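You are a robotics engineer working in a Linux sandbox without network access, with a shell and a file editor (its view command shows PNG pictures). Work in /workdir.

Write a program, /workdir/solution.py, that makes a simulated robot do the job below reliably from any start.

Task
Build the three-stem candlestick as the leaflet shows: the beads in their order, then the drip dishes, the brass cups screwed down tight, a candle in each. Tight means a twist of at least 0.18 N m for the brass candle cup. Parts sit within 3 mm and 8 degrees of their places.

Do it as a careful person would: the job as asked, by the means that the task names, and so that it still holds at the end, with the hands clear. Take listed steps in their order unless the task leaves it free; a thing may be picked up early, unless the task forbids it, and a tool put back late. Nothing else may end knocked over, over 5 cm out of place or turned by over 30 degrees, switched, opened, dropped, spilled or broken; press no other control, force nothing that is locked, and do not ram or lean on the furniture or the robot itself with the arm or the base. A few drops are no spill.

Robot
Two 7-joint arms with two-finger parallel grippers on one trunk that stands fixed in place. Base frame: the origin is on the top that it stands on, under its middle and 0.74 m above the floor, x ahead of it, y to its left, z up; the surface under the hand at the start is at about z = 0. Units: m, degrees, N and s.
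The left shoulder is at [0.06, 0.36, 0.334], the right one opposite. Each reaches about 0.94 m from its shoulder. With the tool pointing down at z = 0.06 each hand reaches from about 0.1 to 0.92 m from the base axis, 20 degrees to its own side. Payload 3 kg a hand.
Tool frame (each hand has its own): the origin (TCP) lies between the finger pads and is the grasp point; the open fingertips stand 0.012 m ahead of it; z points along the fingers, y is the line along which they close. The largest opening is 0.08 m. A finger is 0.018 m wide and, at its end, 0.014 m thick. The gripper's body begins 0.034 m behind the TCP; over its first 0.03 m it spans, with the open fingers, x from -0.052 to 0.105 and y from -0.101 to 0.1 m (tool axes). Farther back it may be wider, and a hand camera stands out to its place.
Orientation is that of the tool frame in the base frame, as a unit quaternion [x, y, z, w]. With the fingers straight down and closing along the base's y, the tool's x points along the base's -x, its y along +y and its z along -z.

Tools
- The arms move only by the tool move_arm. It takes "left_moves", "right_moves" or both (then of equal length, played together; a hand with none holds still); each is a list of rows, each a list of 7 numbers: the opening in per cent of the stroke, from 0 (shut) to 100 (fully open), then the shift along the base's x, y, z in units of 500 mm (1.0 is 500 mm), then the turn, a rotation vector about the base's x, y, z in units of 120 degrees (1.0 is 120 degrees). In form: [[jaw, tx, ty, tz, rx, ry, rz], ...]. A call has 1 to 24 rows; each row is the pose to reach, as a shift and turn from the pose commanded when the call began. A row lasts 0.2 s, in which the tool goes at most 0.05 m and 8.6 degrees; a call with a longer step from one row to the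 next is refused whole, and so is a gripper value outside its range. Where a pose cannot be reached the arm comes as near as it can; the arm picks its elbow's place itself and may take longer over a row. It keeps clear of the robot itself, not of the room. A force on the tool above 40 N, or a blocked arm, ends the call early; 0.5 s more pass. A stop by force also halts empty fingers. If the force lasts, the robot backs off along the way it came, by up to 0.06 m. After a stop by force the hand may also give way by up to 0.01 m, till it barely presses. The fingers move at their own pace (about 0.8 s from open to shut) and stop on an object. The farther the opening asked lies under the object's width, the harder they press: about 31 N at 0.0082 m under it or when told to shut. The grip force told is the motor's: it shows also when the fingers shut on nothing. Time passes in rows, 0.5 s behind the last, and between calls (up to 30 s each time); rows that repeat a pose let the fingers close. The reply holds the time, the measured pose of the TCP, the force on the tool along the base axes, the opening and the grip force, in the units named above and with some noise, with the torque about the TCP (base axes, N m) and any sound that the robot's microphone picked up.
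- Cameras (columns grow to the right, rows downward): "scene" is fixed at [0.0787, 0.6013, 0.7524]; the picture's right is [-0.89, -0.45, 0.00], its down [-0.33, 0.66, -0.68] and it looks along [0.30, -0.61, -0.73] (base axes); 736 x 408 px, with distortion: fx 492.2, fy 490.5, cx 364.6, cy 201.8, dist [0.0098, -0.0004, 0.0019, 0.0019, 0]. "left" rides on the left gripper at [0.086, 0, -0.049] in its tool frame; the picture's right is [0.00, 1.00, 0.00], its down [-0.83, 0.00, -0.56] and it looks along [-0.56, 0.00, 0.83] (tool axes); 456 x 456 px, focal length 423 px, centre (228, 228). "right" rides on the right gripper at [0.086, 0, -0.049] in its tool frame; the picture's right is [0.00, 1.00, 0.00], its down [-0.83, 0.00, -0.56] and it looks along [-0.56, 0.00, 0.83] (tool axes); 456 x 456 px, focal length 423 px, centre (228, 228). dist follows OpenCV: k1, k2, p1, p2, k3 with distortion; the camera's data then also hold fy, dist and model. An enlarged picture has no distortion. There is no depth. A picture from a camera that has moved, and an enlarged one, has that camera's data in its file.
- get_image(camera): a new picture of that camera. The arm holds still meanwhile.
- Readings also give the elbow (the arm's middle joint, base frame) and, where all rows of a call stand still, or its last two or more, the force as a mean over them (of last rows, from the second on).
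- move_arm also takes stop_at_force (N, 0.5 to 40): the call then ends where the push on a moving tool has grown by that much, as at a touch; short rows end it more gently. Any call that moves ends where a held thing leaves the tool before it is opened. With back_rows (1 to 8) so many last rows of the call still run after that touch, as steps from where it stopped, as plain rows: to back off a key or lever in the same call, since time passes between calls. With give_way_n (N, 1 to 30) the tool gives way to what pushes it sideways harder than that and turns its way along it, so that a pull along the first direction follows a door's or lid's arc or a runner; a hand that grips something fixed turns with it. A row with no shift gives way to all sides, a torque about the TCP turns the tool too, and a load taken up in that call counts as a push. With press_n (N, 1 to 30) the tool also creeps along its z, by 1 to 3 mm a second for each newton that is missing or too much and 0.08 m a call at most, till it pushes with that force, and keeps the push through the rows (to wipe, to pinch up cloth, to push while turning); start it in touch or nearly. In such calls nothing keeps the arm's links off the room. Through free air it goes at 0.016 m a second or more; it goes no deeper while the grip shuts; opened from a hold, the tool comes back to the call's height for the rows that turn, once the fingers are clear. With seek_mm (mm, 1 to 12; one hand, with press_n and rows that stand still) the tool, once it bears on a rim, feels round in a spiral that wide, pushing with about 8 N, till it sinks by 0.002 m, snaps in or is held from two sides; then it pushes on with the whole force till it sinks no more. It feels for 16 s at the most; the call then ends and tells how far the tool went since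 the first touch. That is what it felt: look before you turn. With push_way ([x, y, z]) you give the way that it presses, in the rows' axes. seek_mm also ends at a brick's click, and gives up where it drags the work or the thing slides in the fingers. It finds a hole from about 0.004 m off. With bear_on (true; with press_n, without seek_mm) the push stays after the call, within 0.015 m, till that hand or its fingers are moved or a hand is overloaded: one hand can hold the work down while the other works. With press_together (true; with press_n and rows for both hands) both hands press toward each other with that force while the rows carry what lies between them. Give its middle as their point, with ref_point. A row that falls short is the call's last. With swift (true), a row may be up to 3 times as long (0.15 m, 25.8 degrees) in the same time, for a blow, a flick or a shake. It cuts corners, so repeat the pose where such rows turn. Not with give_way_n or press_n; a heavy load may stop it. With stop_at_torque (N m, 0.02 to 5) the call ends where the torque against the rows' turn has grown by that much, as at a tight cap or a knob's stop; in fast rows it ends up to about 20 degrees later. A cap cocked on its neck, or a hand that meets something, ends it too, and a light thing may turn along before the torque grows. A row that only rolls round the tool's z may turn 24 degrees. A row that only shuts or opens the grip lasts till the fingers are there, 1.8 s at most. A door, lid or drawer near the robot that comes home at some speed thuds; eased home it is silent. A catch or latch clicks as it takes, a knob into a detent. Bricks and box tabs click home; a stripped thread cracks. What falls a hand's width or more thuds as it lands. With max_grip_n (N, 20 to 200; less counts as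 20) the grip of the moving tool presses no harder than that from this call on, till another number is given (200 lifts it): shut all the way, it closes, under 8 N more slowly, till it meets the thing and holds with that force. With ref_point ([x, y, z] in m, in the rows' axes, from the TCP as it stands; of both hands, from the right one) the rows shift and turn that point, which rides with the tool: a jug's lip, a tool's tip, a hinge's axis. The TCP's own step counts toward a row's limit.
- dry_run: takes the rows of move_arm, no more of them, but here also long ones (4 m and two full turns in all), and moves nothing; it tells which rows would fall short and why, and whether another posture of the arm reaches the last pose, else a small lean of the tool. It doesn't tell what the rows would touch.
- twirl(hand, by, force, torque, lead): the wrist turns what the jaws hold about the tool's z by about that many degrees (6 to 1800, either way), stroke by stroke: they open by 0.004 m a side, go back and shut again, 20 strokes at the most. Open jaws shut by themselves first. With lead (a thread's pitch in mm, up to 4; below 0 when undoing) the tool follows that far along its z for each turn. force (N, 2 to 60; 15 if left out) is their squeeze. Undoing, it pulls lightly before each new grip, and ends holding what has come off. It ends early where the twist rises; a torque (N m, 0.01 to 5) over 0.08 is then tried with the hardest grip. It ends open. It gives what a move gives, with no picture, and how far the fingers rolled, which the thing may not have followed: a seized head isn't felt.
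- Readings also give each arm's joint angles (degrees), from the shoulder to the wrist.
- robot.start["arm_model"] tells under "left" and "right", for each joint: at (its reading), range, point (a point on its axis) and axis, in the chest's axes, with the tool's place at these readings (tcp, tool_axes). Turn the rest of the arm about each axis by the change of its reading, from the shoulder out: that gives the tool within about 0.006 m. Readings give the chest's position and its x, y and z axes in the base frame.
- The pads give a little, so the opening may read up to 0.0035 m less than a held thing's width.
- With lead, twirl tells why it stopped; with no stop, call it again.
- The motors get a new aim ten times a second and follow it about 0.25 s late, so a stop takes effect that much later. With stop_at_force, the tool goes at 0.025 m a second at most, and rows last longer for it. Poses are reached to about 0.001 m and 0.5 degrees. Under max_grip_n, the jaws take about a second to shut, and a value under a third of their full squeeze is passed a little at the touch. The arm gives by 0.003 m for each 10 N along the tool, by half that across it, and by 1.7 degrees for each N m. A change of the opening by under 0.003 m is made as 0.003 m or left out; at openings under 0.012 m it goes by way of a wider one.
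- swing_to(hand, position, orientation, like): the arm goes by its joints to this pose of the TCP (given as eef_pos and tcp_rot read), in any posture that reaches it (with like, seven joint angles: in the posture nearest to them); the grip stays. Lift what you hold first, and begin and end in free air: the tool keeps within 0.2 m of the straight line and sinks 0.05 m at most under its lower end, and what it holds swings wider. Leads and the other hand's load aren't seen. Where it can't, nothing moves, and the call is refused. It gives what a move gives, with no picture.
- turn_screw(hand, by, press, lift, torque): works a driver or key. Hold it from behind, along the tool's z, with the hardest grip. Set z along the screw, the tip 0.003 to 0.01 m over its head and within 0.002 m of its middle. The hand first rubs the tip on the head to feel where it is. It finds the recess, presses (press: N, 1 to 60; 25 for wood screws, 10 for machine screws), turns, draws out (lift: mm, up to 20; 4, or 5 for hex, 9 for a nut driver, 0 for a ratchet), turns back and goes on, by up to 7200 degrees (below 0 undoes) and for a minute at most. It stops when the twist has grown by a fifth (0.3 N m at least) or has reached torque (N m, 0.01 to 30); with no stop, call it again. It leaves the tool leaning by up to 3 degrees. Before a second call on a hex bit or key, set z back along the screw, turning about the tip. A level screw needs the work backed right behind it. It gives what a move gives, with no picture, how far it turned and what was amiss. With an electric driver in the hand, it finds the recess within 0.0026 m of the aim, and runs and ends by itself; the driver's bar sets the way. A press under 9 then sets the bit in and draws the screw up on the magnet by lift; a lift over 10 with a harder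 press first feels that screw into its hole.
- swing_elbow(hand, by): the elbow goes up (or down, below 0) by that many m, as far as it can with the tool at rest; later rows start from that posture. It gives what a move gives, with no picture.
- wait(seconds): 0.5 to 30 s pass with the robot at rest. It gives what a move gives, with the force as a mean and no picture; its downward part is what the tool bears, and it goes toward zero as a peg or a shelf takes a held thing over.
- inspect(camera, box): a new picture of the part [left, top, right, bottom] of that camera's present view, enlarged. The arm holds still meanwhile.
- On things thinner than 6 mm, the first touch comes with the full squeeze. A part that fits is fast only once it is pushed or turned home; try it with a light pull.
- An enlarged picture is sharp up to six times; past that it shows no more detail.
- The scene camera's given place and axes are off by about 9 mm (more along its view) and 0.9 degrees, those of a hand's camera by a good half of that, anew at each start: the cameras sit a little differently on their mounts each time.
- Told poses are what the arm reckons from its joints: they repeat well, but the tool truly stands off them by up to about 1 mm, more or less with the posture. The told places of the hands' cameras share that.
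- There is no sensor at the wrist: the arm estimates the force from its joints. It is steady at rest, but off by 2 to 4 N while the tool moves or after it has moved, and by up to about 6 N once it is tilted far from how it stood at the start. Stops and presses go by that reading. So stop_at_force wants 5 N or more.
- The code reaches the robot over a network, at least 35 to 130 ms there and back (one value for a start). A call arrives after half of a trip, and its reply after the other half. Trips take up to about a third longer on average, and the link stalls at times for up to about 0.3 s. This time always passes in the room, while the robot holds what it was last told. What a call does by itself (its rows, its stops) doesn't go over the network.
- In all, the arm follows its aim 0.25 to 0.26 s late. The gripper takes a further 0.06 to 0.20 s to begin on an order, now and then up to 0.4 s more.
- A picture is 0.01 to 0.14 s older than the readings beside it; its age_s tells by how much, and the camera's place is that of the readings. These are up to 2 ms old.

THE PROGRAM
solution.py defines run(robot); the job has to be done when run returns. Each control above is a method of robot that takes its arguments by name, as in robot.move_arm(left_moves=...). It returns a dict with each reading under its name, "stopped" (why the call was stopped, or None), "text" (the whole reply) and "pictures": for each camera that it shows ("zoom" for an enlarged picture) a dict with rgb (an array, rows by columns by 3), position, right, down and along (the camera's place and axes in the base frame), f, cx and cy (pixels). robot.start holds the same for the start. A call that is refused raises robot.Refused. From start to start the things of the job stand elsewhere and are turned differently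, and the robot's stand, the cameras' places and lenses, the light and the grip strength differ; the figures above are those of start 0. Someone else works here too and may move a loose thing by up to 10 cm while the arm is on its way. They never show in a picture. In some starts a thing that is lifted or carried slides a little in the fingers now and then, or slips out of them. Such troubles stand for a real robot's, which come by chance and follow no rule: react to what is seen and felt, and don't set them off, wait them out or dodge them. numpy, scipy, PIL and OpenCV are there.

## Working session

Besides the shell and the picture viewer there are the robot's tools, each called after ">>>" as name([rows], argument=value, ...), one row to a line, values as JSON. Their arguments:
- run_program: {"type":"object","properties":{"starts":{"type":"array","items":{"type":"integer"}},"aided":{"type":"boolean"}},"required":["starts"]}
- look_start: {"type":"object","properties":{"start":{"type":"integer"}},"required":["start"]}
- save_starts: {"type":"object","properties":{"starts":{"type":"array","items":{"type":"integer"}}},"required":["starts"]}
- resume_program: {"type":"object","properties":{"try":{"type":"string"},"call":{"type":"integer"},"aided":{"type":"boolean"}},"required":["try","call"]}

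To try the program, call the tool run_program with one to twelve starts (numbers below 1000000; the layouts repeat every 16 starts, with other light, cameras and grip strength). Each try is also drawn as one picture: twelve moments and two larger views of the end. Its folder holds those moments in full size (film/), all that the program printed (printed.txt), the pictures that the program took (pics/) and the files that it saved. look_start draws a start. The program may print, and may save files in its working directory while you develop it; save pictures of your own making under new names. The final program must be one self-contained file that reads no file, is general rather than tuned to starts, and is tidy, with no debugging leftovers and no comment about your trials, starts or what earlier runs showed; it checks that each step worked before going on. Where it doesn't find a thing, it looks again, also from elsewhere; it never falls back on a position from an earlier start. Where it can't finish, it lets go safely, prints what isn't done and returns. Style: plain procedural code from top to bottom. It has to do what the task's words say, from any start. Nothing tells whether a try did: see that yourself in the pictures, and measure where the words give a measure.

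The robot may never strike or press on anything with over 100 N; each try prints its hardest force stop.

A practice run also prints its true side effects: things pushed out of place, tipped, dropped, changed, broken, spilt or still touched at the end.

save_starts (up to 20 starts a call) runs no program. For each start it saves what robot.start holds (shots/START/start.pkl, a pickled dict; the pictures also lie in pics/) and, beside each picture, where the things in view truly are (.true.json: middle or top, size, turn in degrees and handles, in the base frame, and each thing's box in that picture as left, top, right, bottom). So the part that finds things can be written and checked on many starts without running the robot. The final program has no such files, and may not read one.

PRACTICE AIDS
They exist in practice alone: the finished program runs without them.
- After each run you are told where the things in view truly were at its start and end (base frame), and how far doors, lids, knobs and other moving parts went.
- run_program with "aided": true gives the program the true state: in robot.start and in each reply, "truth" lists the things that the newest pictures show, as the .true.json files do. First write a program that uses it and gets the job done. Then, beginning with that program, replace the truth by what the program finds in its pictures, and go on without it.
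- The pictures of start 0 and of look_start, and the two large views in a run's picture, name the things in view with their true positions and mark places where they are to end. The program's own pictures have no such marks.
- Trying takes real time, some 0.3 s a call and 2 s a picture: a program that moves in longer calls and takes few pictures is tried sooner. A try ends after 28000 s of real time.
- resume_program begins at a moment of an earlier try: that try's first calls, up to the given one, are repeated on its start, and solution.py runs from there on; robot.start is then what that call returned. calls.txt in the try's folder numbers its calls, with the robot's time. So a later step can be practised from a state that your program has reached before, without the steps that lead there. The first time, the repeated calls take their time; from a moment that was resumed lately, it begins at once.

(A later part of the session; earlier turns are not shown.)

```bash
cd /workdir && cat src/a_head.py src/b_const.py src/b_kinds.py src/c_geom.py src/d_coll.py
```

```text
"""Build the three-stem candlestick: beads, drip dishes, screwed-on cups, candles.

The hand cameras are calibrated and the table is surveyed.  Every part is then
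measured by fitting its shape to enlarged pictures, stood upright if need be,
put on its stem and checked.  Lengths are in metres; poses are 4 x 4 matrices
in the base frame.
"""
import heapq

import cv2
import numpy as np
from scipy.optimize import least_squares
from scipy.spatial.transform import Rotation

HANDS = ("left", "right")
OTHER = {"left": "right", "right": "left"}
UP = np.array([0.0, 0.0, 1.0])
MM = 0.001

world = {}  # the robot, its last readings and all that has been measured


class Setback(Exception):
    """A step did not work out; the scene has to be looked at afresh."""


class Refusal(Setback):
    """The robot would not carry out a call."""


FULL_OPENING = 0.08
FAR_ENOUGH = 0.03   # gaps beyond this count as free
SWING_ROOM = 0.02   # room kept while the arm swings
READY = (0, -35, 0, 135, 0, 80, 0)    # joint angles, degrees
PARKED = (0, -80, 0, 120, 0, 80, 0)
CAMERA_MOUNT = np.array([[0, -0.829, -0.5592, 0.086], [1, 0, 0, 0], [0, -0.5592, 0.829, -0.049], [0, 0, 0, 1]])

BOARD_HALF = (0.14, 0.32, 0.012)
LEAFLET_HALF_WIDTH = 0.21
STAND_HALF = (0.04, 0.118, 0.042)
TIPS = np.array([(0, -0.09, 0.122), (0, 0, 0.14), (0, 0.09, 0.122)])  # the stems' tops, from the stand's middle
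RACK_HALF = (0.021, 0.025, 0.028)  # the candles' rack, round each candle
PITCH = 0.00125     # of the stems' thread
THREAD_LENGTH = 0.005
SEATED = 0.0025     # a part is home within this of its seat
HANDLING_GRIP = 25  # N
TIGHT = 0.25        # N m, with a margin over what is asked
MOST_MOVES, MOST_SETBACKS = 24, 8  # in one step
MOST_REPEATS = 8    # of steps that have come undone


def kind(colour, outline, circles, rounding=1, either_way=False, shown_from=-100):
    """A round part: its outline (radius, height) and the circles on it that show, in mm from its middle.

    A circle is (radius, height, end it is seen from, least cosine between that end and the line of sight).
    """
    if either_way:
        top = outline[-1][1]
        circles = circles + [(6.2, top, 1, 0.25), (4.7, top - 1.5, 1, 0.6)]
        circles += [(r, -z, -end, least) for r, z, end, least in circles]
        outline = [(r, -z) for r, z in outline[::-1] if z] + outline
    outline, circles = np.array(outline) * MM, np.reshape(circles, (-1, 4)) * (MM, MM, 1, 1)
    return {"outline": outline, "circles": circles, "colour": colour, "either way": either_way,
            "radius": outline[:, 0].max(), "height": np.ptp(outline[:, 1]), "rounding": rounding * MM,
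            "shown from": shown_from * MM}


KINDS = {
    "green": kind("green", [(18, 0), (17.9, 5), (16.5, 11.5), (13.2, 17)], [(13.3, 17, 1, 0.1)], 5, True),
    "blue": kind("blue", [(20.9, 0), (20.2, 4), (18.6, 8), (15.6, 12), (10.6, 16)], [], 12, True),
    "purple": kind("purple", [(22, 0), (21.5, 4.2), (12.1, 16)], [(12.1, 16, 1, 0.1)], 12, True),
    "yellow": kind("yellow", [(15, 0), (15, 13), (13, 15)], [(13.4, 15, 1, 0.1)], 2, True),
    "orange": kind("orange", [(25, 0), (24.5, 4.6), (21, 8.6), (16, 11)], [], 8, True),
    "dish": kind("white", [(17.5, -8), (22.5, -5), (27, -0.6), (27, 8)],
                 [(27, 8, 1, 0.1), (24, 8, 1, 0.1), (4.5, -3.2, 1, 0.55), (5.5, -8, -1, 0.2)], 2),
    "cup": kind("yellow", [(13, -17), (13.4, -16), (13.4, 15.5), (12.9, 17)],
                [(11.5, 17, 1, 0.15), (12.9, 17, 1, 0.15), (5, -17, -1, 0.2), (13, -17, -1, 0.15)]),
    "candle": kind("red", [(9.8, -41), (9.8, 28), (7.8, 35), (2.5, 41)], [], 2, shown_from=-17),
    "tip": kind("yellow", [(4, -19.7), (4, -1), (3, 0)], [(3, 0, 1, 0.1)]),
}

# Typical colours as (log red/green, log blue/green).
COLOURS = {
    "green": [(-0.24, -0.3)], "blue": [(-0.24, 0.36)], "purple": [(0.38, 0.34)], "red": [(1.1, -0.17)],
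    "orange": [(0.55, -0.72), (0.8, -1.05)], "yellow": [(0.08, -0.68), (0.22, -0.95), (0.42, -1.4)],
    "plain": [(0.0, -0.03), (0.1, -0.2), (0.17, -0.32), (0.32, -0.2), (0.29, -0.47)],
}

# The leaflet's steps, as (part, stem).
JOB = [("green", 0), ("green", 2), ("purple", 1), ("blue", 0), ("blue", 2), ("yellow", 1), ("orange", 1)]
JOB += [(name, stem) for name in ("dish", "cup", "candle") for stem in (0, 2, 1)]
SUNK = {"dish": 0.010, "cup": 0.020}  # how far the next part reaches down into these
RESTING_TILTS = {"candle": (90,), "cup": (75, 90, 105), "yellow": (75, 90), "dish": (20, 40, 65, 90, 130, 155)}
GRIP_OFF_MIDDLE = {"dish": 0.004, "cup": 0.006, "candle": 0.0125}
GRIP_LEEWAY = {"cup": 0.017, "yellow": 0.012}  # how far from their middles these straight parts can be held
RIGHTS_ITSELF = {"dish": 86, "candle": 1}  # from tilts under this, in degrees, a part drops upright

# ------------------------------------------------------------------ geometry

def unit(v):
    v = np.asarray(v, float)
    return v / np.maximum(np.linalg.norm(v, axis=-1, keepdims=True), 1e-12)


def angle_between(a, b):
    return np.degrees(np.arccos(np.clip(np.sum(unit(a) * unit(b), -1), -1, 1)))


def bearing(direction):
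    return np.degrees(np.arctan2(direction[1], direction[0]))


def pose(position=(0, 0, 0), rotation=np.eye(3)):
    T = np.eye(4)
    T[:3, :3], T[:3, 3] = rotation, position
    return T


def turn(axis, degrees):
    return Rotation.from_rotvec(unit(axis) * np.radians(degrees)).as_matrix()


def shifted(T, shift):
    T = np.array(T)
    T[..., :3, 3] += shift
    return T


def backed(T, distance):
    """The tool pose drawn back along its own fingers."""
    return shifted(T, -distance * T[..., :3, 2])


def raised(T, distance):
    return shifted(T, distance * UP)


def apply(T, points):
    return points @ np.swapaxes(T[..., :3, :3], -1, -2) + T[..., None, :3, 3]


def upright_to(axis):
    """The least rotation that takes z to the axis."""
    hinge = np.cross(UP, axis)
    return turn(hinge if np.linalg.norm(hinge) > 1e-9 else (1, 0, 0), angle_between(UP, axis))


def tool_rotation(yaw, lean=0.0):
    """Fingers down, turned by yaw; a positive lean raises the camera's side."""
    return turn(UP, yaw) @ turn((0, 1, 0), lean) @ np.diag([-1.0, 1.0, -1.0])


def lean_of(T):
    return np.degrees(np.arctan2(T[2, 0], -T[2, 2]))


# ---------------------------------------------------------------- kinematics

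def read_arm(start, hand):
    model = start["arm_model"][hand]
    chest = pose(start["chest position"], np.array(start["chest axes"]).T)
    tool = pose(model["tcp"], Rotation.from_matrix(np.array(model["tool_axes"]).T).as_matrix())
    return {"at": np.radians(model["at"]), "range": np.radians(model["range"]),
            "point": apply(chest, np.array(model["point"])),
            "axis": unit(np.array(model["axis"]) @ chest[:3, :3].T), "tool": chest @ tool}


def forward(hand, postures):
    """Tool poses, joint points and joint axes for a batch of postures."""
    arm = world["arms"][hand]
    postures = np.atleast_2d(postures)
    T = np.tile(np.eye(4), (len(postures), 1, 1))
    points, axes = [], []
    for j in range(7):
        points.append(T[:, :3, :3] @ arm["point"][j] + T[:, :3, 3])
        axes.append(T[:, :3, :3] @ arm["axis"][j])
        K = np.cross(np.eye(3), arm["axis"][j])
        by = (postures[:, j] - arm["at"][j])[:, None, None]
        T[:, :3, :3] = T[:, :3, :3] @ (np.eye(3) + np.sin(by) * K + (1 - np.cos(by)) * (K @ K))
        T[:, :3, 3] = points[-1] - T[:, :3, :3] @ arm["point"][j]
    return T @ arm["tool"], np.stack(points, 1), np.stack(axes, 1)


def strain(hand, postures):
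    """How awkward the postures are (near a limit, elbow or wrist twisted), with its gradient."""
    low, high = world["arms"][hand]["range"].T
    near_low, near_high = np.exp((low - postures) / 0.12), np.exp((postures - high) / 0.12)
    twist = np.array([0.02, 0.03, 0.15, 0.0, 0.08, 0.0, 0.0])
    cost = (near_low + near_high + twist * postures ** 2).sum(-1)
    return cost, (near_high - near_low) / 0.12 + 2 * twist * postures


def jacobian(T, points, axes):
    """How the tool shifts and turns with each joint; a radian counts as 0.3 m."""
    return np.concatenate([np.cross(axes, T[:, None, :3, 3] - points), 0.3 * axes], 2)


def clumsiness(hand, postures):
    """A cost for postures in which some small move of the tool takes a large one of the joints."""
    least = np.linalg.svd(jacobian(*forward(hand, postures)), compute_uv=False)[:, -1]
    return 7 * np.clip(1 - least / 0.055, 0, None) ** 2


def inverse(hand, poses, postures, relax=0):
    """Postures for the poses, from the given ones; the first `relax` steps also ease the strain."""
    low, high = world["arms"][hand]["range"].T
    q = np.array(postures, float)
    for step in range(relax + 14):
        T, points, axes = forward(hand, q)
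        twist = Rotation.from_matrix(poses[:, :3, :3] @ np.swapaxes(T[:, :3, :3], 1, 2)).as_rotvec()
        error = np.hstack([poses[:, :3, 3] - T[:, :3, 3], 0.3 * twist])
        J = jacobian(T, points, axes)
        ease = np.clip(-0.5 * strain(hand, q)[1], -0.15, 0.15) * (step < relax)
        wanted = error[..., None] - np.swapaxes(J, 1, 2) @ ease[..., None]
        change = ease + (J @ np.linalg.solve(np.swapaxes(J, 1, 2) @ J + 3e-4 * np.eye(6), wanted))[..., 0]
        change /= np.maximum(1, np.abs(change).max(1, keepdims=True) / 0.4)
        q = np.clip(q + change, low + 0.04, high - 0.04)
        if step >= relax and np.abs(error).max() < 0.1 * MM:
            break
    return q, np.linalg.norm(error, axis=1) < 0.5 * MM


def first_guesses(hand, poses):
    """Several starting postures for each pose: the elbow to either side, the wrist roughly rolled."""
    arm = world["arms"][hand]
    out = poses[:, :3, 3] - 0.2 * poses[:, :3, 2] - arm["point"][0]
    toward = np.radians(bearing(out.T)) * arm["axis"][0, 2]
    far = np.clip((np.hypot(out[:, 0], out[:, 1]) - 0.3) / 0.45, 0, 1)
    guesses = []
    for elbow, wrist in ((0, 0), (0.8, 0), (-0.8, 0), (0, 1.5), (0, -1.5)):
        q = np.zeros((len(poses), 7))
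        q[:, 0], q[:, 2], q[:, 4] = toward - elbow, elbow, wrist
        q[:, 1], q[:, 3], q[:, 5] = -0.1 + far, 2.7 - 1.5 * far, 0.8
        T, _, axes = forward(hand, q)
        has, wants = T[:, :3, 1], poses[:, :3, 1]
        twist = np.arctan2(np.sum(np.cross(has, wants) * axes[:, 6], 1), np.sum(has * wants, 1))
        middle = arm["range"][6].mean()
        q[:, 6] = (twist - middle + np.pi) % (2 * np.pi) - np.pi + middle
        guesses.append(q)
    return np.stack(guesses, 1)


# ---------------------------------------------------------------- collisions

def box(T, half, rounding=0.0):
    return {"pose": T, "half": np.array(half, float) - rounding, "rounding": rounding}


def cylinder(centre, axis, radius, half_length, rounding=0.0):
    return box(pose(centre, upright_to(axis)), (radius, half_length), rounding)


def capsule(a, b, radius):
    a, b = np.asarray(a, float), np.asarray(b, float)
    return cylinder((a + b) / 2, b - a, radius, np.linalg.norm(b - a) / 2 + radius, radius)


def distance_to(shape, points):
    local = np.abs((points - shape["pose"][:3, 3]) @ shape["pose"][:3, :3])
    if len(shape["half"]) == 2:
        local = np.stack([np.hypot(local[..., 0], local[..., 1]), local[..., 2]], -1)
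    over = local - shape["half"]
    outside = np.sqrt(np.sum(np.maximum(over, 0) ** 2, -1))
    return outside + np.minimum(over.max(-1), 0) - shape["rounding"]


def clearance(balls, shapes):
    """The least gap, up to FAR_ENOUGH, between each set of balls (x, y, z, radius) and the shapes."""
    centres = balls[..., :3].mean(1)
    spread = (np.linalg.norm(balls[..., :3] - centres[:, None], axis=-1) + balls[..., 3]).max(1)
    gaps = np.full(len(balls), FAR_ENOUGH)
    for shape in shapes:
        near = np.flatnonzero(distance_to(shape, centres) - spread < gaps)
        if len(near):
            gap = distance_to(shape, balls[near, :, :3]) - balls[near, :, 3]
            gaps[near] = np.minimum(gaps[near], gap.min(1))
    return gaps


def box_skin(low, high, step, margin):
    """Balls all over the faces of a box."""
    ticks = [np.linspace(a, b, int(np.ceil((b - a) / step)) + 1) for a, b in zip(low, high)]
    grid = np.stack(np.meshgrid(*ticks), -1).reshape(-1, 3)
    skin = grid[(np.isclose(grid, low) | np.isclose(grid, high)).any(1)]
    return np.column_stack([skin, np.full(len(skin), margin)])


def gripper_balls(opening):
    """The fingers and the gripper's body, in the tool frame, as separate sets of balls."""
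    finger = box_skin((-0.009, 0, -0.034), (0.009, 0.014, 0.012), 0.008, 0.001)
    finger[:, 1] += opening / 2 + np.clip(-finger[:, 2] - 0.004, 0, 0.03) * 0.45 * (finger[:, 1] > 0)
    camera = box_skin((-0.014, -0.015, -0.028), (0.014, 0.015, 0.002), 0.015, 0.004)
    camera[:, :3] = apply(CAMERA_MOUNT @ pose(rotation=turn(UP, 90)), camera[:, :3]) + (0.0, 0, -0.004)
    return [np.vstack([finger, finger * (1, -1, 1, 1)]),
            box_skin((-0.018, -0.1, -0.06), (0.018, 0.1, -0.035), 0.013, 0.005),
            np.vstack([camera, box_skin((-0.052, -0.018, -0.082), (-0.03, 0.018, -0.044), 0.013, 0.004),
                       [(x, 0, -0.1 + 0.33 * (x - 0.03), 0.012) for x in (0.04, 0.055, 0.07)]]),
            np.array([(0, y, z, 0.032) for y in np.linspace(-0.08, 0.08, 7) for z in (-0.08, -0.115)]
                     + [(0, 0, z, 0.055) for z in (-0.145, -0.18, -0.215, -0.25)])]


def part_balls(name, grip):
    """A held part in the tool frame; grip is its pose there."""
    ring = np.radians(np.arange(0, 360, 30))
    skin = np.array([(r * np.cos(a), r * np.sin(a), z) for r, z in KINDS[name]["outline"] for a in ring])
    return np.column_stack([apply(grip, skin), np.zeros(len(skin))])


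def tool_clearance(poses, ball_sets, shapes):
    gaps = np.full(len(poses), FAR_ENOUGH)
    for balls in ball_sets:
        free = np.flatnonzero(gaps > -0.002)
        radii = np.broadcast_to(balls[:, 3:], (len(free), len(balls), 1))
        placed = np.concatenate([apply(poses[free], balls[:, :3]), radii], 2)
        gaps[free] = np.minimum(gaps[free], clearance(placed, shapes))
    return gaps


def link_balls(hand, postures):
    """The arm from above the shoulder to the wrist."""
    _, point, axis = forward(hand, postures)
    along = unit(np.sum((point[:, 4] - point[:, 3]) * axis[:, 4], 1, keepdims=True) * axis[:, 4])
    balls = [(point[:, 1] + t * (point[:, 2] - point[:, 1]), 0.07) for t in (0.7, 0.9)]
    balls += [(point[:, 3] + side * axis[:, 3], 0.07) for side in (-0.05, 0.05)]
    balls += [(point[:, 4] - back * along, 0.07) for back in (0.32, 0.25)]
    balls += [(point[:, 4] - back * along + side * axis[:, 5], radius)
              for back in (0.17, 0.09, 0.0) for side, radius in ((0.0, 0.062), (0.07, 0.06))]
    return np.stack([np.column_stack([c, np.full(len(c), r)]) for c, r in balls], 1)


def robot_shapes(hand, other_parked=False):
    """What the hand has to keep clear of on the robot itself: mast, head, both pedestals, the other arm."""
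    shapes = [capsule((0.012, 0, 0.1), (-0.19, 0, 1.0), 0.04), box(pose((-0.03, 0, 0.06)), (0.11, 0.048, 0.065), 0.02),
              box(pose((-0.12, 0, 0.98)), (0.22, 0.15, 0.17))]
    for side in HANDS:
        shoulder = world["arms"][side]["point"][0]
        foot = shoulder * (1, 1, 0)
        shapes += [capsule(foot, shoulder, 0.075), capsule(foot + (-0.09, 0, 0.04), foot + (-0.02, 0, 0.04), 0.08),
                   box(pose(foot + (-0.07, 0, 0)), (0.085, 0.096, 0.025), 0.015)]
    T, point, axis = (v[0] for v in forward(OTHER[hand], np.radians(PARKED) if other_parked else posture(OTHER[hand])))
    shapes += [capsule(point[1] - 0.06 * axis[1], point[1] + 0.06 * axis[1], 0.08),
               capsule(point[1], point[2], 0.085), capsule(point[3], point[4], 0.11),
               capsule(point[4], T[:3, 3] - 0.07 * T[:3, 2], 0.13)]
    return shapes


def hand_clearance(poses, ball_sets, shapes):
    """As tool_clearance, but also minding the zones about the pedestals from which the robot bars its grippers."""
    shoulders = [arm["point"][0] for arm in world["arms"].values()]
    zones = [capsule(shoulder * (1, 1, 0), shoulder, 0.101) for shoulder in shoulders]
    return np.minimum(tool_clearance(poses, ball_sets, shapes), tool_clearance(poses, ball_sets[:3], zones))


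def part_shape(part):
    shape = KINDS[part["kind"]]
    return cylinder(part["centre"], part["axis"], shape["radius"], shape["height"] / 2, shape["rounding"])


def things(without_part=None, without_stem=None):
    """What stands and lies about on the table and the board."""
    parts = [part_shape(part) for part in world["parts"] if part is not without_part]
    return world["room"] + world["rack"] + stand_shapes(without_stem) + parts


def obstacles(hand, without_part=None):
    return robot_shapes(hand) + world["floors"] + things(without_part)


def postures_for(hand, stages, shapes):
    """For each series of poses, the easiest posture to begin it in, and its strain (infinite where none is clear)."""
    guesses = first_guesses(hand, stages[0])
    first = np.hstack([inverse(hand, np.repeat(stages[0], guesses.shape[1], 0), guesses.reshape(-1, 7), relax)[0]
                       .reshape(guesses.shape) for relax in (26, 2)])
    series, count = first.shape[:2]
    first, cost = first.reshape(-1, 7), np.zeros(series * count)
    for poses in stages:
        alive = np.flatnonzero(np.isfinite(cost))
        if len(alive):
            q, reached = inverse(hand, poses[alive // count], first[alive])
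            gaps = clearance(link_balls(hand, q), shapes)
            here = strain(hand, q)[0] + clumsiness(hand, q) + 30 * (FAR_ENOUGH - gaps)
            cost[alive] = np.maximum(cost[alive], np.where(reached & (gaps > -0.008), here, np.inf))
    best = cost.reshape(-1, count).argmin(1) + count * np.arange(series)
    return first[best], cost[best]
```

```bash
cd /workdir && cat src/d_stand.py src/e_move.py src/j_plan.py
```

```text
# ----------------------------------------------------------------- the stand

def stack_top(names):
    """The height at which the next part rests on a stack of these."""
    return STAND_HALF[2] + sum(KINDS[name]["height"] - SUNK.get(name, 0) for name in names)


def on_stem(stem, height):
    return apply(world["stand"], TIPS * (1, 1, 0))[stem] + height * UP


def seat(name, stem):
    """Where the middle of that part is to be on the stem."""
    names = [other for other, its_stem in JOB if its_stem == stem]
    return on_stem(stem, stack_top(names[:names.index(name)]) + KINDS[name]["height"] / 2)


def steps_left():
    return [(name, stem) for name, stem in JOB if name not in world["stacks"][stem]]


def crown(stem):
    """The topmost thing of a stem: its kind, its height, and from where up it shows."""
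    stack = world["stacks"][stem]
    if stack and stack[-1] in ("cup", "candle"):
        return stack[-1], seat(stack[-1], stem)[2], None
    return "tip", TIPS[stem, 2], stack_top(stack) - TIPS[stem, 2] + 0.002


def stand_base():
    return box(world["stand"], STAND_HALF)


def stand_shapes(without_stem=None):
    if world["stand"] is None:
        return []
    shapes = [stand_base()]
    for stem, stack in enumerate(world["stacks"]):
        if stem != without_stem:
            shapes.append(capsule(on_stem(stem, 0), on_stem(stem, TIPS[stem, 2] - 0.004), 0.006))
        shapes += [part_shape({"kind": name, "centre": seat(name, stem), "axis": UP}) for name in stack]
    return shapes

# -------------------------------------------------------------------- motion

def call(control, **arguments):
    """Use a control of the robot and keep its readings."""
    try:
        reply = getattr(world["robot"], control)(**arguments)
    except world["robot"].Refused as reason:
        raise Refusal(f"{control} was refused: {reason}") from None
    if "t" in reply:
        world["readings"] = reply
    return reply


def tool_pose(hand):
    readings = world["readings"]
    return pose(readings[hand + "_eef_pos"], Rotation.from_quat(readings[hand + "_tcp_rot"]).as_matrix())


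def posture(hand):
    return np.radians(world["readings"][hand + "_joint angles"])


def grip_width(hand):
    return world["readings"][hand + "_grip_width"]


def rows_through(hand, poses):
    now = tool_pose(hand)
    jaw = 100 * world["opening"][hand] / FULL_OPENING
    twists = Rotation.from_matrix(poses[:, :3, :3] @ now[:3, :3].T).as_rotvec(degrees=True)
    rows = np.column_stack([np.full(len(poses), jaw), (poses[:, :3, 3] - now[:3, 3]) / 0.5, twists / 120])
    return {hand + "_moves": rows.tolist()}


def move(hand, poses, **options):
    """Take the tool through the poses, one a row; tell why the move stopped, if it did."""
    return call("move_arm", **rows_through(hand, poses), **options)["stopped"]


def is_at(hand, T, within=0.0035):
    return np.linalg.norm((tool_pose(hand) - T)[:3, 3]) < within


def line(start, end, step):
    shift = end[:3, 3] - start[:3, 3]
    twist = Rotation.from_matrix(end[:3, :3] @ start[:3, :3].T).as_rotvec()
    count = int(np.clip(np.ceil(max(np.linalg.norm(shift) / step, np.linalg.norm(twist) / 0.1)), 1, 24))
    return np.array([pose(start[:3, 3] + t * shift, Rotation.from_rotvec(t * twist).as_matrix() @ start[:3, :3])
                     for t in np.arange(1, count + 1) / count])


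def slide(hand, T, step=0.02, **options):
    return move(hand, line(tool_pose(hand), T, step), **options)


def set_jaws(hand, opening, **options):
    world["opening"][hand] = float(np.clip(opening, 0, FULL_OPENING))
    slide(hand, tool_pose(hand), **options)


def carried_balls(hand):
    held = world["held"]
    load = [part_balls(held["part"]["kind"], held["grip"])] if held and held["hand"] == hand else []
    return gripper_balls(grip_width(hand)) + load


def path_gaps(hand, start, end, shapes):
    """Tool places, and the gaps of hand and of arm to the shapes, while the joints go straight from start to end."""
    t = np.linspace(0, 1, 4 + int(np.abs(end - start).sum() / 0.06))
    path = start + t[:, None] * (end - start)
    T = forward(hand, path)[0]
    gaps = hand_clearance(T, carried_balls(hand), shapes), clearance(link_balls(hand, path), shapes)
    return T[:, :3, 3], np.column_stack(gaps)


def leg_is_clear(leg, route_ends, room):
    """A way may be as narrow as the ends of the whole route are, but has to widen away from them."""
    places, gaps = leg
    needed = np.min([gap[0] + 0.1 * np.linalg.norm(places - place[0], axis=1)[:, None] for place, gap in route_ends], 0)
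    return (gaps >= np.minimum(needed - 0.002, room)).all()


def waypoints(hand, start, goal):
    """Postures to travel by: the latest ones, some about the ends and the middle, some drawn in to the shoulder."""
    ends = np.array([start, (start + goal) / 2, goal])
    poses = forward(hand, ends)[0]
    outward = unit((poses[:, :3, 3] - world["arms"][hand]["point"][0]) * (1, 1, 0))
    offsets = [raised(poses, rise) for rise in (0.03, 0.07, 0.13, 0.22)] + [backed(poses, 0.08)]
    offsets += [shifted(poses, by * (way + UP)) for way in (outward, (1.5, 0, 0)) for by in (0.04, 0.1)]
    clear_of_ends, reached = inverse(hand, np.concatenate(offsets), np.tile(ends, (len(offsets), 1)))
    drawn_in = [(q[0] + q[2], shoulder, 0, elbow, 0, np.radians(180) - shoulder - elbow, q[6])
                for q in ends for shoulder, elbow in np.radians([(-35, 135), (-25, 155), (-5, 140)])]
    return np.vstack([start, goal, *world["trail"][hand][-5:], clear_of_ends[reached], drawn_in])


def find_route(hand, goal, shapes, room):
    """The quickest chain of postures that leads to the goal with that much room, or None."""
    nodes = waypoints(hand, posture(hand), goal)
    places = forward(hand, nodes)[0][:, :3, 3]
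    seconds = 0.8 + np.degrees(np.abs(nodes[:, None] - nodes)).max(2) / 42
    seconds += 4 * np.linalg.norm(places[:, None] - places, axis=2)
    ends = [path_gaps(hand, q, q, shapes) for q in nodes[:2]]
    settled = {i for i, q in enumerate(nodes) if i > 1 and not leg_is_clear(path_gaps(hand, q, q, shapes), ends, room)}
    queue = [(0, 0, [0])]
    while queue:
        _, spent, chain = heapq.heappop(queue)
        last = chain[-1]
        if last in settled or (last and not leg_is_clear(path_gaps(hand, *nodes[chain[-2:]], shapes), ends, room)):
            continue
        if last == 1:
            return list(nodes[chain[1:]])
        settled.add(last)
        for other in set(range(len(nodes))) - settled:
            cost = spent + seconds[last, other]
            heapq.heappush(queue, (cost + (other != 1) * seconds[other, 1], cost, chain + [other]))
    return None


def swing(hand, q):
    T = forward(hand, q)[0][0]
    return call("swing_to", hand=hand, position=T[:3, 3].tolist(), like=np.degrees(q).tolist(),
                orientation=Rotation.from_matrix(T[:3, :3]).as_quat().tolist())["stopped"]


def follow(hand, q):
    """Lead the tool, row by row, the way it would go if the joints went straight to the posture."""
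    start = posture(hand)
    path = forward(hand, start + np.linspace(0, 1, 200)[:, None] * (q - start))[0]
    shifts = np.linalg.norm(np.diff(path[:, :3, 3], axis=0), axis=1)
    twists = Rotation.from_matrix(path[1:, :3, :3] @ np.swapaxes(path[:-1, :3, :3], 1, 2)).magnitude()
    progress = np.cumsum(np.maximum(shifts / 0.035, np.degrees(twists) / 6))
    marks = np.linspace(0, progress[-1], int(progress[-1]) + 2)[1:]
    path = path[1 + np.minimum(np.searchsorted(progress, marks), len(progress) - 1)]
    for first in range(0, len(path), 24):
        rows = path[first:first + 24]
        stopped = move(hand, rows)
        if stopped or not is_at(hand, rows[-1], 0.02):
            return stopped or "it fell short"
    elbow_now, elbow_wanted = forward(hand, [posture(hand), q])[1][:, 3, 2]
    if elbow_wanted - elbow_now > 0.03:
        call("swing_elbow", hand=hand, by=elbow_wanted - elbow_now)
    return None


def is_plain(places):
    """Whether a tool's way keeps near enough to the straight line for a swing."""
    astray = np.linalg.norm(np.cross(places - places[0], unit(places[-1] - places[0])), axis=1).max()
    return astray < 0.16 and places[[0, -1], 2].min() - places[:, 2].min() < 0.04


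def go_leg(hand, q):
    """Swing over the roomy stretch of the joints' way; close to the robot itself, or leaning back, use rows."""
    places, gaps = path_gaps(hand, posture(hand), q, robot_shapes(hand))
    way, roomy = np.linspace(posture(hand), q, len(places)), gaps.min(1) >= FAR_ENOUGH
    first = roomy.argmax()
    last = first + np.append(roomy[first:], False).argmin() - 1
    if last - first > len(way) / 5 and places[:, 2].max() < 0.55 and is_plain(places[first:last + 1]):
        try:
            stopped = (first > 0 and follow(hand, way[first])) or swing(hand, way[last])
            if stopped or last == len(way) - 1:
                return stopped
        except Refusal:
            return follow(hand, q)
    return follow(hand, q)


def travel(hand, goal):
    """Bring the arm to a posture through free air; tell whether it got there."""
    held = world["held"]
    shapes = obstacles(hand, held and held["part"])
    route = find_route(hand, goal, shapes, SWING_ROOM) or find_route(hand, goal, shapes, SWING_ROOM / 2.5)
    for q in route or []:
        world["trail"][hand].append(posture(hand))
        stopped = go_leg(hand, q)
        if stopped:
            raise Setback(f"the {hand} arm was stopped on its way: {stopped}")
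    return route is not None


def take_turn(hand):
    """Lean the other arm back, out of this one's way, and bring this one forward."""
    for side, wanted in ((OTHER[hand], PARKED), (hand, READY)):
        if (tool_pose(side)[2, 3] > 0.55) != (wanted is PARKED):
            for stage in (READY, wanted):
                q = np.radians(stage)
                q[6] = np.clip(posture(side)[6], -2, 0.5)
                if np.abs(q - posture(side)).max() > 0.1 and not travel(side, q):
                    raise Setback(f"the {side} arm found no way")
    world["working hand"] = hand



# ------------------------------------------------------------------ planning

EASY = 5            # a plan that costs less than this needs no second thought
APPROACH = 0.04     # the straight stretch before and after a grip
JAW_PLAY = 0.012    # how much wider than a part the fingers open
FIRST_TURN = 160    # degrees that a cup is turned before the fingers first let go of it
OFF_STEM = 0.06     # a lift that takes any held part off its stem
MOST_SLIDE = 0.03   # how far a part may have slid down in the fingers
DRAG = 0.06         # how far a dish is drawn out of a corner
HOVER_GAP = 0.04    # between a held part and its stem while both are looked at


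def grip_depth(name):
    """How far ahead of the TCP a part is held; a thin one farther, or the fingertips would meet what it lies on."""
    return 0.008 if name == "candle" else 0.0045


def grip_for(name, slant):
    """The part's pose in the tool frame, such that it is upright when the tool leans by `slant`."""
    toward_hand = GRIP_OFF_MIDDLE.get(name, 0) * (1 if abs(slant) <= 90 else -1)
    rotation = tool_rotation(0, -slant)
    return pose(grip_depth(name) * UP - toward_hand * rotation[:, 2], rotation)


def slant_of(grip):
    return np.degrees(np.arctan2(grip[0, 2], -grip[2, 2]))


def lying_lean(grip):
    """The tool's lean at which the held part lies level."""
    return slant_of(grip) - np.copysign(90, slant_of(grip))


def open_width(name, grip):
    return 2 * depth_below(name, np.outer((1, -1), grip[1, 2] * UP)).max() + JAW_PLAY


def spun(centre, axis):
    """A round part's poses for all its turns about its axis; the first has its y level."""
    return np.array([pose(centre, upright_to(axis) @ turn(UP, bearing(axis) + spin)) for spin in range(0, 360, 10)])


def times_tried(hand, poses):
    """How often the hand has already made for each of the poses, or one much like it, in this step."""
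    count = np.zeros(len(poses))
    for T in world["tried"][hand]:
        apart = np.abs(poses - T)
        count += (np.linalg.norm(apart[:, :3, 3], axis=1) < 0.02) & (apart[:, :3, :3].max((1, 2)) < 0.4)
    return count


def clear_of_floors(poses, ball_sets, margin=0.0):
    """Which of the poses the hand can be brought to without meeting the table, or the board widened by the margin."""
    table, board = world["floors"]
    keep = np.arange(len(poses))
    for distance in (0, 0.005, 0.01, 0.016):
        floors = [table] * (distance == 0) + [box(board["pose"], board["half"] + (margin, margin, 0))]
        keep = keep[tool_clearance(backed(poses[keep], distance), ball_sets, floors) > 0]
    return np.isin(np.arange(len(poses)), keep)


def usable(hand, part, opening, poses, extra_cost=0.0, stem=None):
    """Those tool poses that the open hand can go to and leave, as (cost, pose, posture), the best first."""
    shapes = robot_shapes(hand, other_parked=True) + things(part, stem)
    balls = gripper_balls(opening)
    keep = np.flatnonzero(poses[:, 2, 2] < -0.3)
    keep = keep[clear_of_floors(poses[keep], balls)]
    gaps = np.full(len(keep), FAR_ENOUGH)
    ways = [backed] + [raised] * (part["kind"] == "candle")
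    for stage in [poses] + [way(poses, distance) for distance in (APPROACH / 2, APPROACH) for way in ways]:
        gaps = np.minimum(gaps, hand_clearance(stage[keep], balls, shapes))
        keep, gaps = keep[gaps > -0.002], gaps[gaps > -0.002]
    costs = (extra_cost + 4 * times_tried(hand, poses))[keep] + 4 * np.clip(1 - gaps / 0.015, 0, None) ** 2
    costs += 3 * ~clear_of_floors(poses[keep], balls[:1], 0.007)
    keep, costs = keep[np.argsort(costs)[:72]], np.sort(costs)[:72]
    if len(keep) == 0:
        return []
    stages = [way(poses[keep], APPROACH) for way in ways] + [poses[keep]]
    q, strains = postures_for(hand, stages, shapes + world["floors"])
    costs += strains
    return [(costs[i], poses[keep[i]], q[i]) for i in np.argsort(costs) if np.isfinite(costs[i])]


def dearer(options, extra_cost):
    return [(cost + extra_cost, T, q) for cost, T, q in options]


def picks(hand, part, grip):
    axes = [part["axis"], -part["axis"]] if KINDS[part["kind"]]["either way"] else [part["axis"]]
    poses = np.concatenate([spun(part["centre"], axis) for axis in axes]) @ np.linalg.inv(grip)
    askew = np.abs(poses[:, 2, 1])
    return usable(hand, part, open_width(part["kind"], grip), poses[askew < 0.6], 3 * askew[askew < 0.6])


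def release_height(name, stem, grip):
    """How high the part's middle is when it is let go: at its seat, or as low as the stem's tip lets the hand go."""
    return max(seat(name, stem)[2], TIPS[stem, 2] - 0.029 - grip[2, 3])


def roll_room(hand, q):
    """How many degrees the wrist can roll from that posture in the sense that screws a cup on."""
    arm = world["arms"][hand]
    return np.degrees(np.max((arm["range"][6] - q[6]) * np.sign(arm["axis"][6] @ arm["tool"][:3, 2])))


def mountings(hand, part, grip, stem):
    poses = spun(on_stem(stem, release_height(part["kind"], stem, grip)), UP) @ np.linalg.inv(grip)
    options = usable(hand, part, open_width(part["kind"], grip), poses, abs(slant_of(grip)) / 15, stem)
    if part["kind"] == "cup":
        options = [(cost + max(0, FIRST_TURN + 15 - roll_room(hand, q)) / 30, T, q) for cost, T, q in options]
    return sorted(options, key=lambda option: option[0])


def free_spots(part, hands):
    """Roomy, level places within easy reach of one of these hands, as (place, bearing for the part's axis, cost)."""
    grid = apply(world["floors"][1]["pose"], around(np.zeros(3), BOARD_HALF[1], 0.02))
    grid = grid[(grid[:, 0] > 0.12) & (grid[:, 0] < 0.5)]
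    radius = KINDS[part["kind"]]["radius"]
    floors = floor_at(grid[:, None] + (radius + 0.018) * fan(UP[None], 8))
    spans = np.array([np.linalg.norm((grid - world["arms"][hand]["point"][0])[:, :2], axis=1) for hand in hands])
    level = (np.ptp(floors, axis=1) == 0) & (floors[:, 0] < STAND_HALF[2]) & ((spans > 0.33) & (spans < 0.78)).any(0)
    grid = grid[level] + floors[level, :1] * UP
    shapes = robot_shapes(hands[0], other_parked=True) + things(part)
    room = np.min([distance_to(shape, grid + 0.025 * UP) for shape in shapes], 0).clip(max=0.09)
    places = []
    for i in np.argsort(0.02 * np.abs(grid[:, 1]) - room):
        if room[i] > radius + 0.015 and all(np.linalg.norm(grid[i] - p) > 0.055 for p, _ in places):
            places.append((grid[i], 20 * (0.09 - room[i])))
    return [(place, heading, cost) for place, cost in places[:14] for heading in range(0, 360, 20)]


def set_downs(hand, part, grip, lean, spots):
    """The ways to bring the held part down on one of the spots with the tool at that lean."""
    if not spots:
        return []
    axis = tool_rotation(0, lean) @ grip[:3, 2]
    middle = depth_below(part["kind"], axis) * UP
    poses = [pose(place + middle, tool_rotation(heading - bearing(axis), lean)) for place, heading, _ in spots]
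    costs = np.array([cost for _, _, cost in spots])
    return usable(hand, part, open_width(part["kind"], grip), poses @ pose(-grip[:3, 3]), costs)


def stand_ups(hand, part, grip, spots):
    """The ways to set the held part down upright, or so nearly so that it drops flat by itself."""
    slant = slant_of(grip)
    for lean in sorted(range(-40, 65, 5), key=lambda lean: abs(lean - slant)):
        options = abs(lean - slant) < RIGHTS_ITSELF.get(part["kind"], 16) and set_downs(hand, part, grip, lean, spots)
        if options:
            return dearer(options, abs(lean - slant) / 8)
    return []


def handy_lies(part, spots):
    """The spots from which the part, if it lay there, could be stood up, with what that would cost."""
    lies = []
    for hand in HANDS:
        for grip in (grip_for(part["kind"], 60), grip_for(part["kind"], -40)):
            ends = stand_ups(hand, part, grip, spots)
            for cost, T, _ in ends and set_downs(hand, part, grip, lying_lean(grip), spots)[:40]:
                centre, axis = (T @ grip)[:3, 3], (T @ grip)[:3, 2]
                lies.append((centre - depth_below(part["kind"], axis) * UP, bearing(axis), cost + ends[0][0]))
    return lies


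def cheapest(starts, goals):
    """The best plan that begins with one of `starts`, each (hand, grip, picks), and ends at `goals(hand, grip)`."""
    starts = [(hand, grip, dearer(options, 0.7 * (hand != world["working hand"])))
              for hand, grip, options in starts if options]
    best, least_end = None, np.inf
    for hand, grip, options in sorted(starts, key=lambda start: start[2][0][0]):
        ends = (best is None or options[0][0] + 0.3 + least_end / 2 < best["cost"]) and goals(hand, grip)
        if ends and (best is None or options[0][0] + ends[0][0] < best["cost"]):
            best = {"cost": options[0][0] + ends[0][0], "hand": hand, "grip": grip, "picks": options, "goals": ends}
            least_end = ends[0][0]
    return best


def starts_with(part, slants):
    grips = [grip_for(part["kind"], slant) for slant in slants]
    return [(hand, grip, dearer(picks(hand, part, grip), abs(slant_of(grip)) / 90)) for hand in HANDS for grip in grips]


def plan_mounting(part, stem):
    slants = (0, 20, -20) if part["kind"] == "candle" else (0,)
    plan = cheapest(starts_with(part, slants), lambda hand, grip: mountings(hand, part, grip, stem))
    return plan and {**plan, "stem": stem}


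def plan_standing(part, spots):
    slants = (0, 20, -20, 35, -35, -42, -48, 45, 52, 60, 70) + (90, -90) * (part["kind"] == "dish")
    return cheapest(starts_with(part, slants), lambda hand, grip: stand_ups(hand, part, grip, spots))


def plan_laying(part, spots):
    """Lay a part that stands on its head on its side."""
    lies = handy_lies(part, spots)
    starts = starts_with(part, (130, 140, 150, 155, -130, -140, -150))
    return cheapest(starts, lambda hand, grip: set_downs(hand, part, grip, lying_lean(grip), lies))


def plan_shifting(part, spots):
    """Take the part in any way that the hand fits in, and put it down as it lies where it is easier to get at."""
    shape, axis = KINDS[part["kind"]], part["axis"]
    lying = abs(axis[2]) < 0.5
    turns = np.array([tool_rotation(yaw, lean) for yaw in range(0, 360, 4) for lean in range(-36, 53, 4)])
    lengthwise = np.abs(turns[:, :, 1] @ axis)
    opening = min(open_width(part["kind"], pose(rotation=turn((1, 0, 0), 45 * lying))), FULL_OPENING)
    askew = 5 * lengthwise * np.sqrt(1.04 - lengthwise ** 2) + 50 * (lengthwise * shape["height"] > 0.04)
    poses, costs, depth = [], [], grip_depth(part["kind"])
    for along in (-1, -0.5, 0, 0.5, 1):
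        off_middle = along * GRIP_LEEWAY.get(part["kind"], 0.3 * shape["height"]) * (axis @ turns) * (1, 0, 1)
        poses += [pose(part["centre"], R) @ pose(off - depth * UP) for R, off in zip(turns, off_middle)]
        costs += list(along ** 2 + askew)
    resting = pose(part["centre"], upright_to(axis))
    starts = [(hand, np.linalg.inv(option[1]) @ resting, [option]) for hand in HANDS
              for option in usable(hand, part, opening, np.array(poses), np.array(costs))[:4]]
    spots = lying and handy_lies(part, spots) or [(place, heading, cost + 6) for place, heading, cost in spots]
    return cheapest(starts,
                    lambda hand, grip: set_downs(hand, part, grip, lean_of(resting @ np.linalg.inv(grip)), spots))


def plan_dragging(part):
    """Hook one finger into a dish, and draw it out of its corner toward the other finger."""
    hooks = [pose(part["centre"] + 0.002 * UP, tool_rotation(yaw, lean))
             for yaw in range(0, 360, 5) for lean in range(-20, 21, 10)]
    hooks, pulls = np.array(hooks * 2), np.array([side * T[:3, 1] for side in (1, -1) for T in hooks])
    poses = shifted(backed(hooks, 0.012), (FULL_OPENING / 2 + 0.007) * pulls)
    resting = np.tile(pose(part["centre"], upright_to(part["axis"])), (len(poses), 1, 1))
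    shapes = robot_shapes("left", other_parked=True) + things(part)
    room = np.min([distance_to(shape, part["centre"] + DRAG * pulls) for shape in shapes], 0).clip(max=0.12)
    costs = 3 + angle_between(hooks[:, :3, 2], -part["axis"]) / 20 + 30 * (0.12 - room)
    free, shapes = np.full(len(poses), True), shapes + world["floors"]
    for way in DRAG * np.linspace(0.3, 1.3, 4)[:, None, None] * pulls:
        free &= hand_clearance(shifted(poses, way), gripper_balls(FULL_OPENING), shapes) > 0
        free &= tool_clearance(shifted(resting, way), [part_balls("dish", np.eye(4))], shapes) > -0.003
    options = {hand: usable(hand, part, FULL_OPENING, poses[free], costs[free]) for hand in HANDS}
    plans = [{"cost": best[0][0], "hand": hand, "picks": dearer(best, -3)} for hand, best in options.items() if best]
    return min(plans, key=lambda plan: plan["cost"], default=None)


def plan_moving(part, spots):
    """Stand the part up on one of the spots; if that is hard, take it there as it lies, or lay it on its side."""
    standing = (part["sure"] or part["axis"][2] > 0.9) and plan_standing(part, spots)
    if standing and standing["cost"] < EASY:
        return standing
    plans = [standing, plan_shifting(part, spots), part["axis"][2] < -0.5 and plan_laying(part, spots),
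             part["kind"] == "dish" and part["axis"][2] > 0.9 and plan_dragging(part)]
    return min(filter(None, plans), key=lambda plan: plan["cost"] + 2 * (plan is not standing), default=None)


def plan_for(part, stem):
    """What to do next with the part: mount it if it can well be taken for that, else move it somewhere better."""
    mounting = part["sure"] and plan_mounting(part, stem)
    if mounting and mounting["picks"][0][0] < EASY:
        return mounting
    hands = [hand for hand in HANDS if mountings(hand, part, grip_for(part["kind"], 0), stem)]
    moving = plan_moving(part, free_spots(part, hands or HANDS))
    return mounting if mounting and (not moving or mounting["picks"][0][0] < moving["picks"][0][0] + 2) else moving


def plan_clearing(part, stem, cost_as_is):
    """The neighbour that hinders taking the part, and a plan to move it away; None if that would not help."""
    parts, world["parts"] = world["parts"], [part]
    alone = plan_for(part, stem)
    world["parts"] = parts
    if not alone or alone["picks"][0][0] > cost_as_is - 3:
        return None
    balls = gripper_balls(open_width(part["kind"], alone["grip"]) if "grip" in alone else FULL_OPENING)
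    way_in = np.array([backed(alone["picks"][0][1], distance) for distance in (0, APPROACH / 2, APPROACH)])
    gaps = [FAR_ENOUGH if other is part else tool_clearance(way_in, balls, [part_shape(other)]).min()
            for other in parts]
    for i in np.argsort(gaps)[:np.sum(np.array(gaps) < 0.012)]:
        spots = [spot for spot in free_spots(parts[i], HANDS) if np.linalg.norm(spot[0] - part["centre"]) > 0.17]
        plan = plan_moving(parts[i], spots)
        if plan and plan["picks"][0][0] < cost_as_is:
            return parts[i], plan
    return None
```

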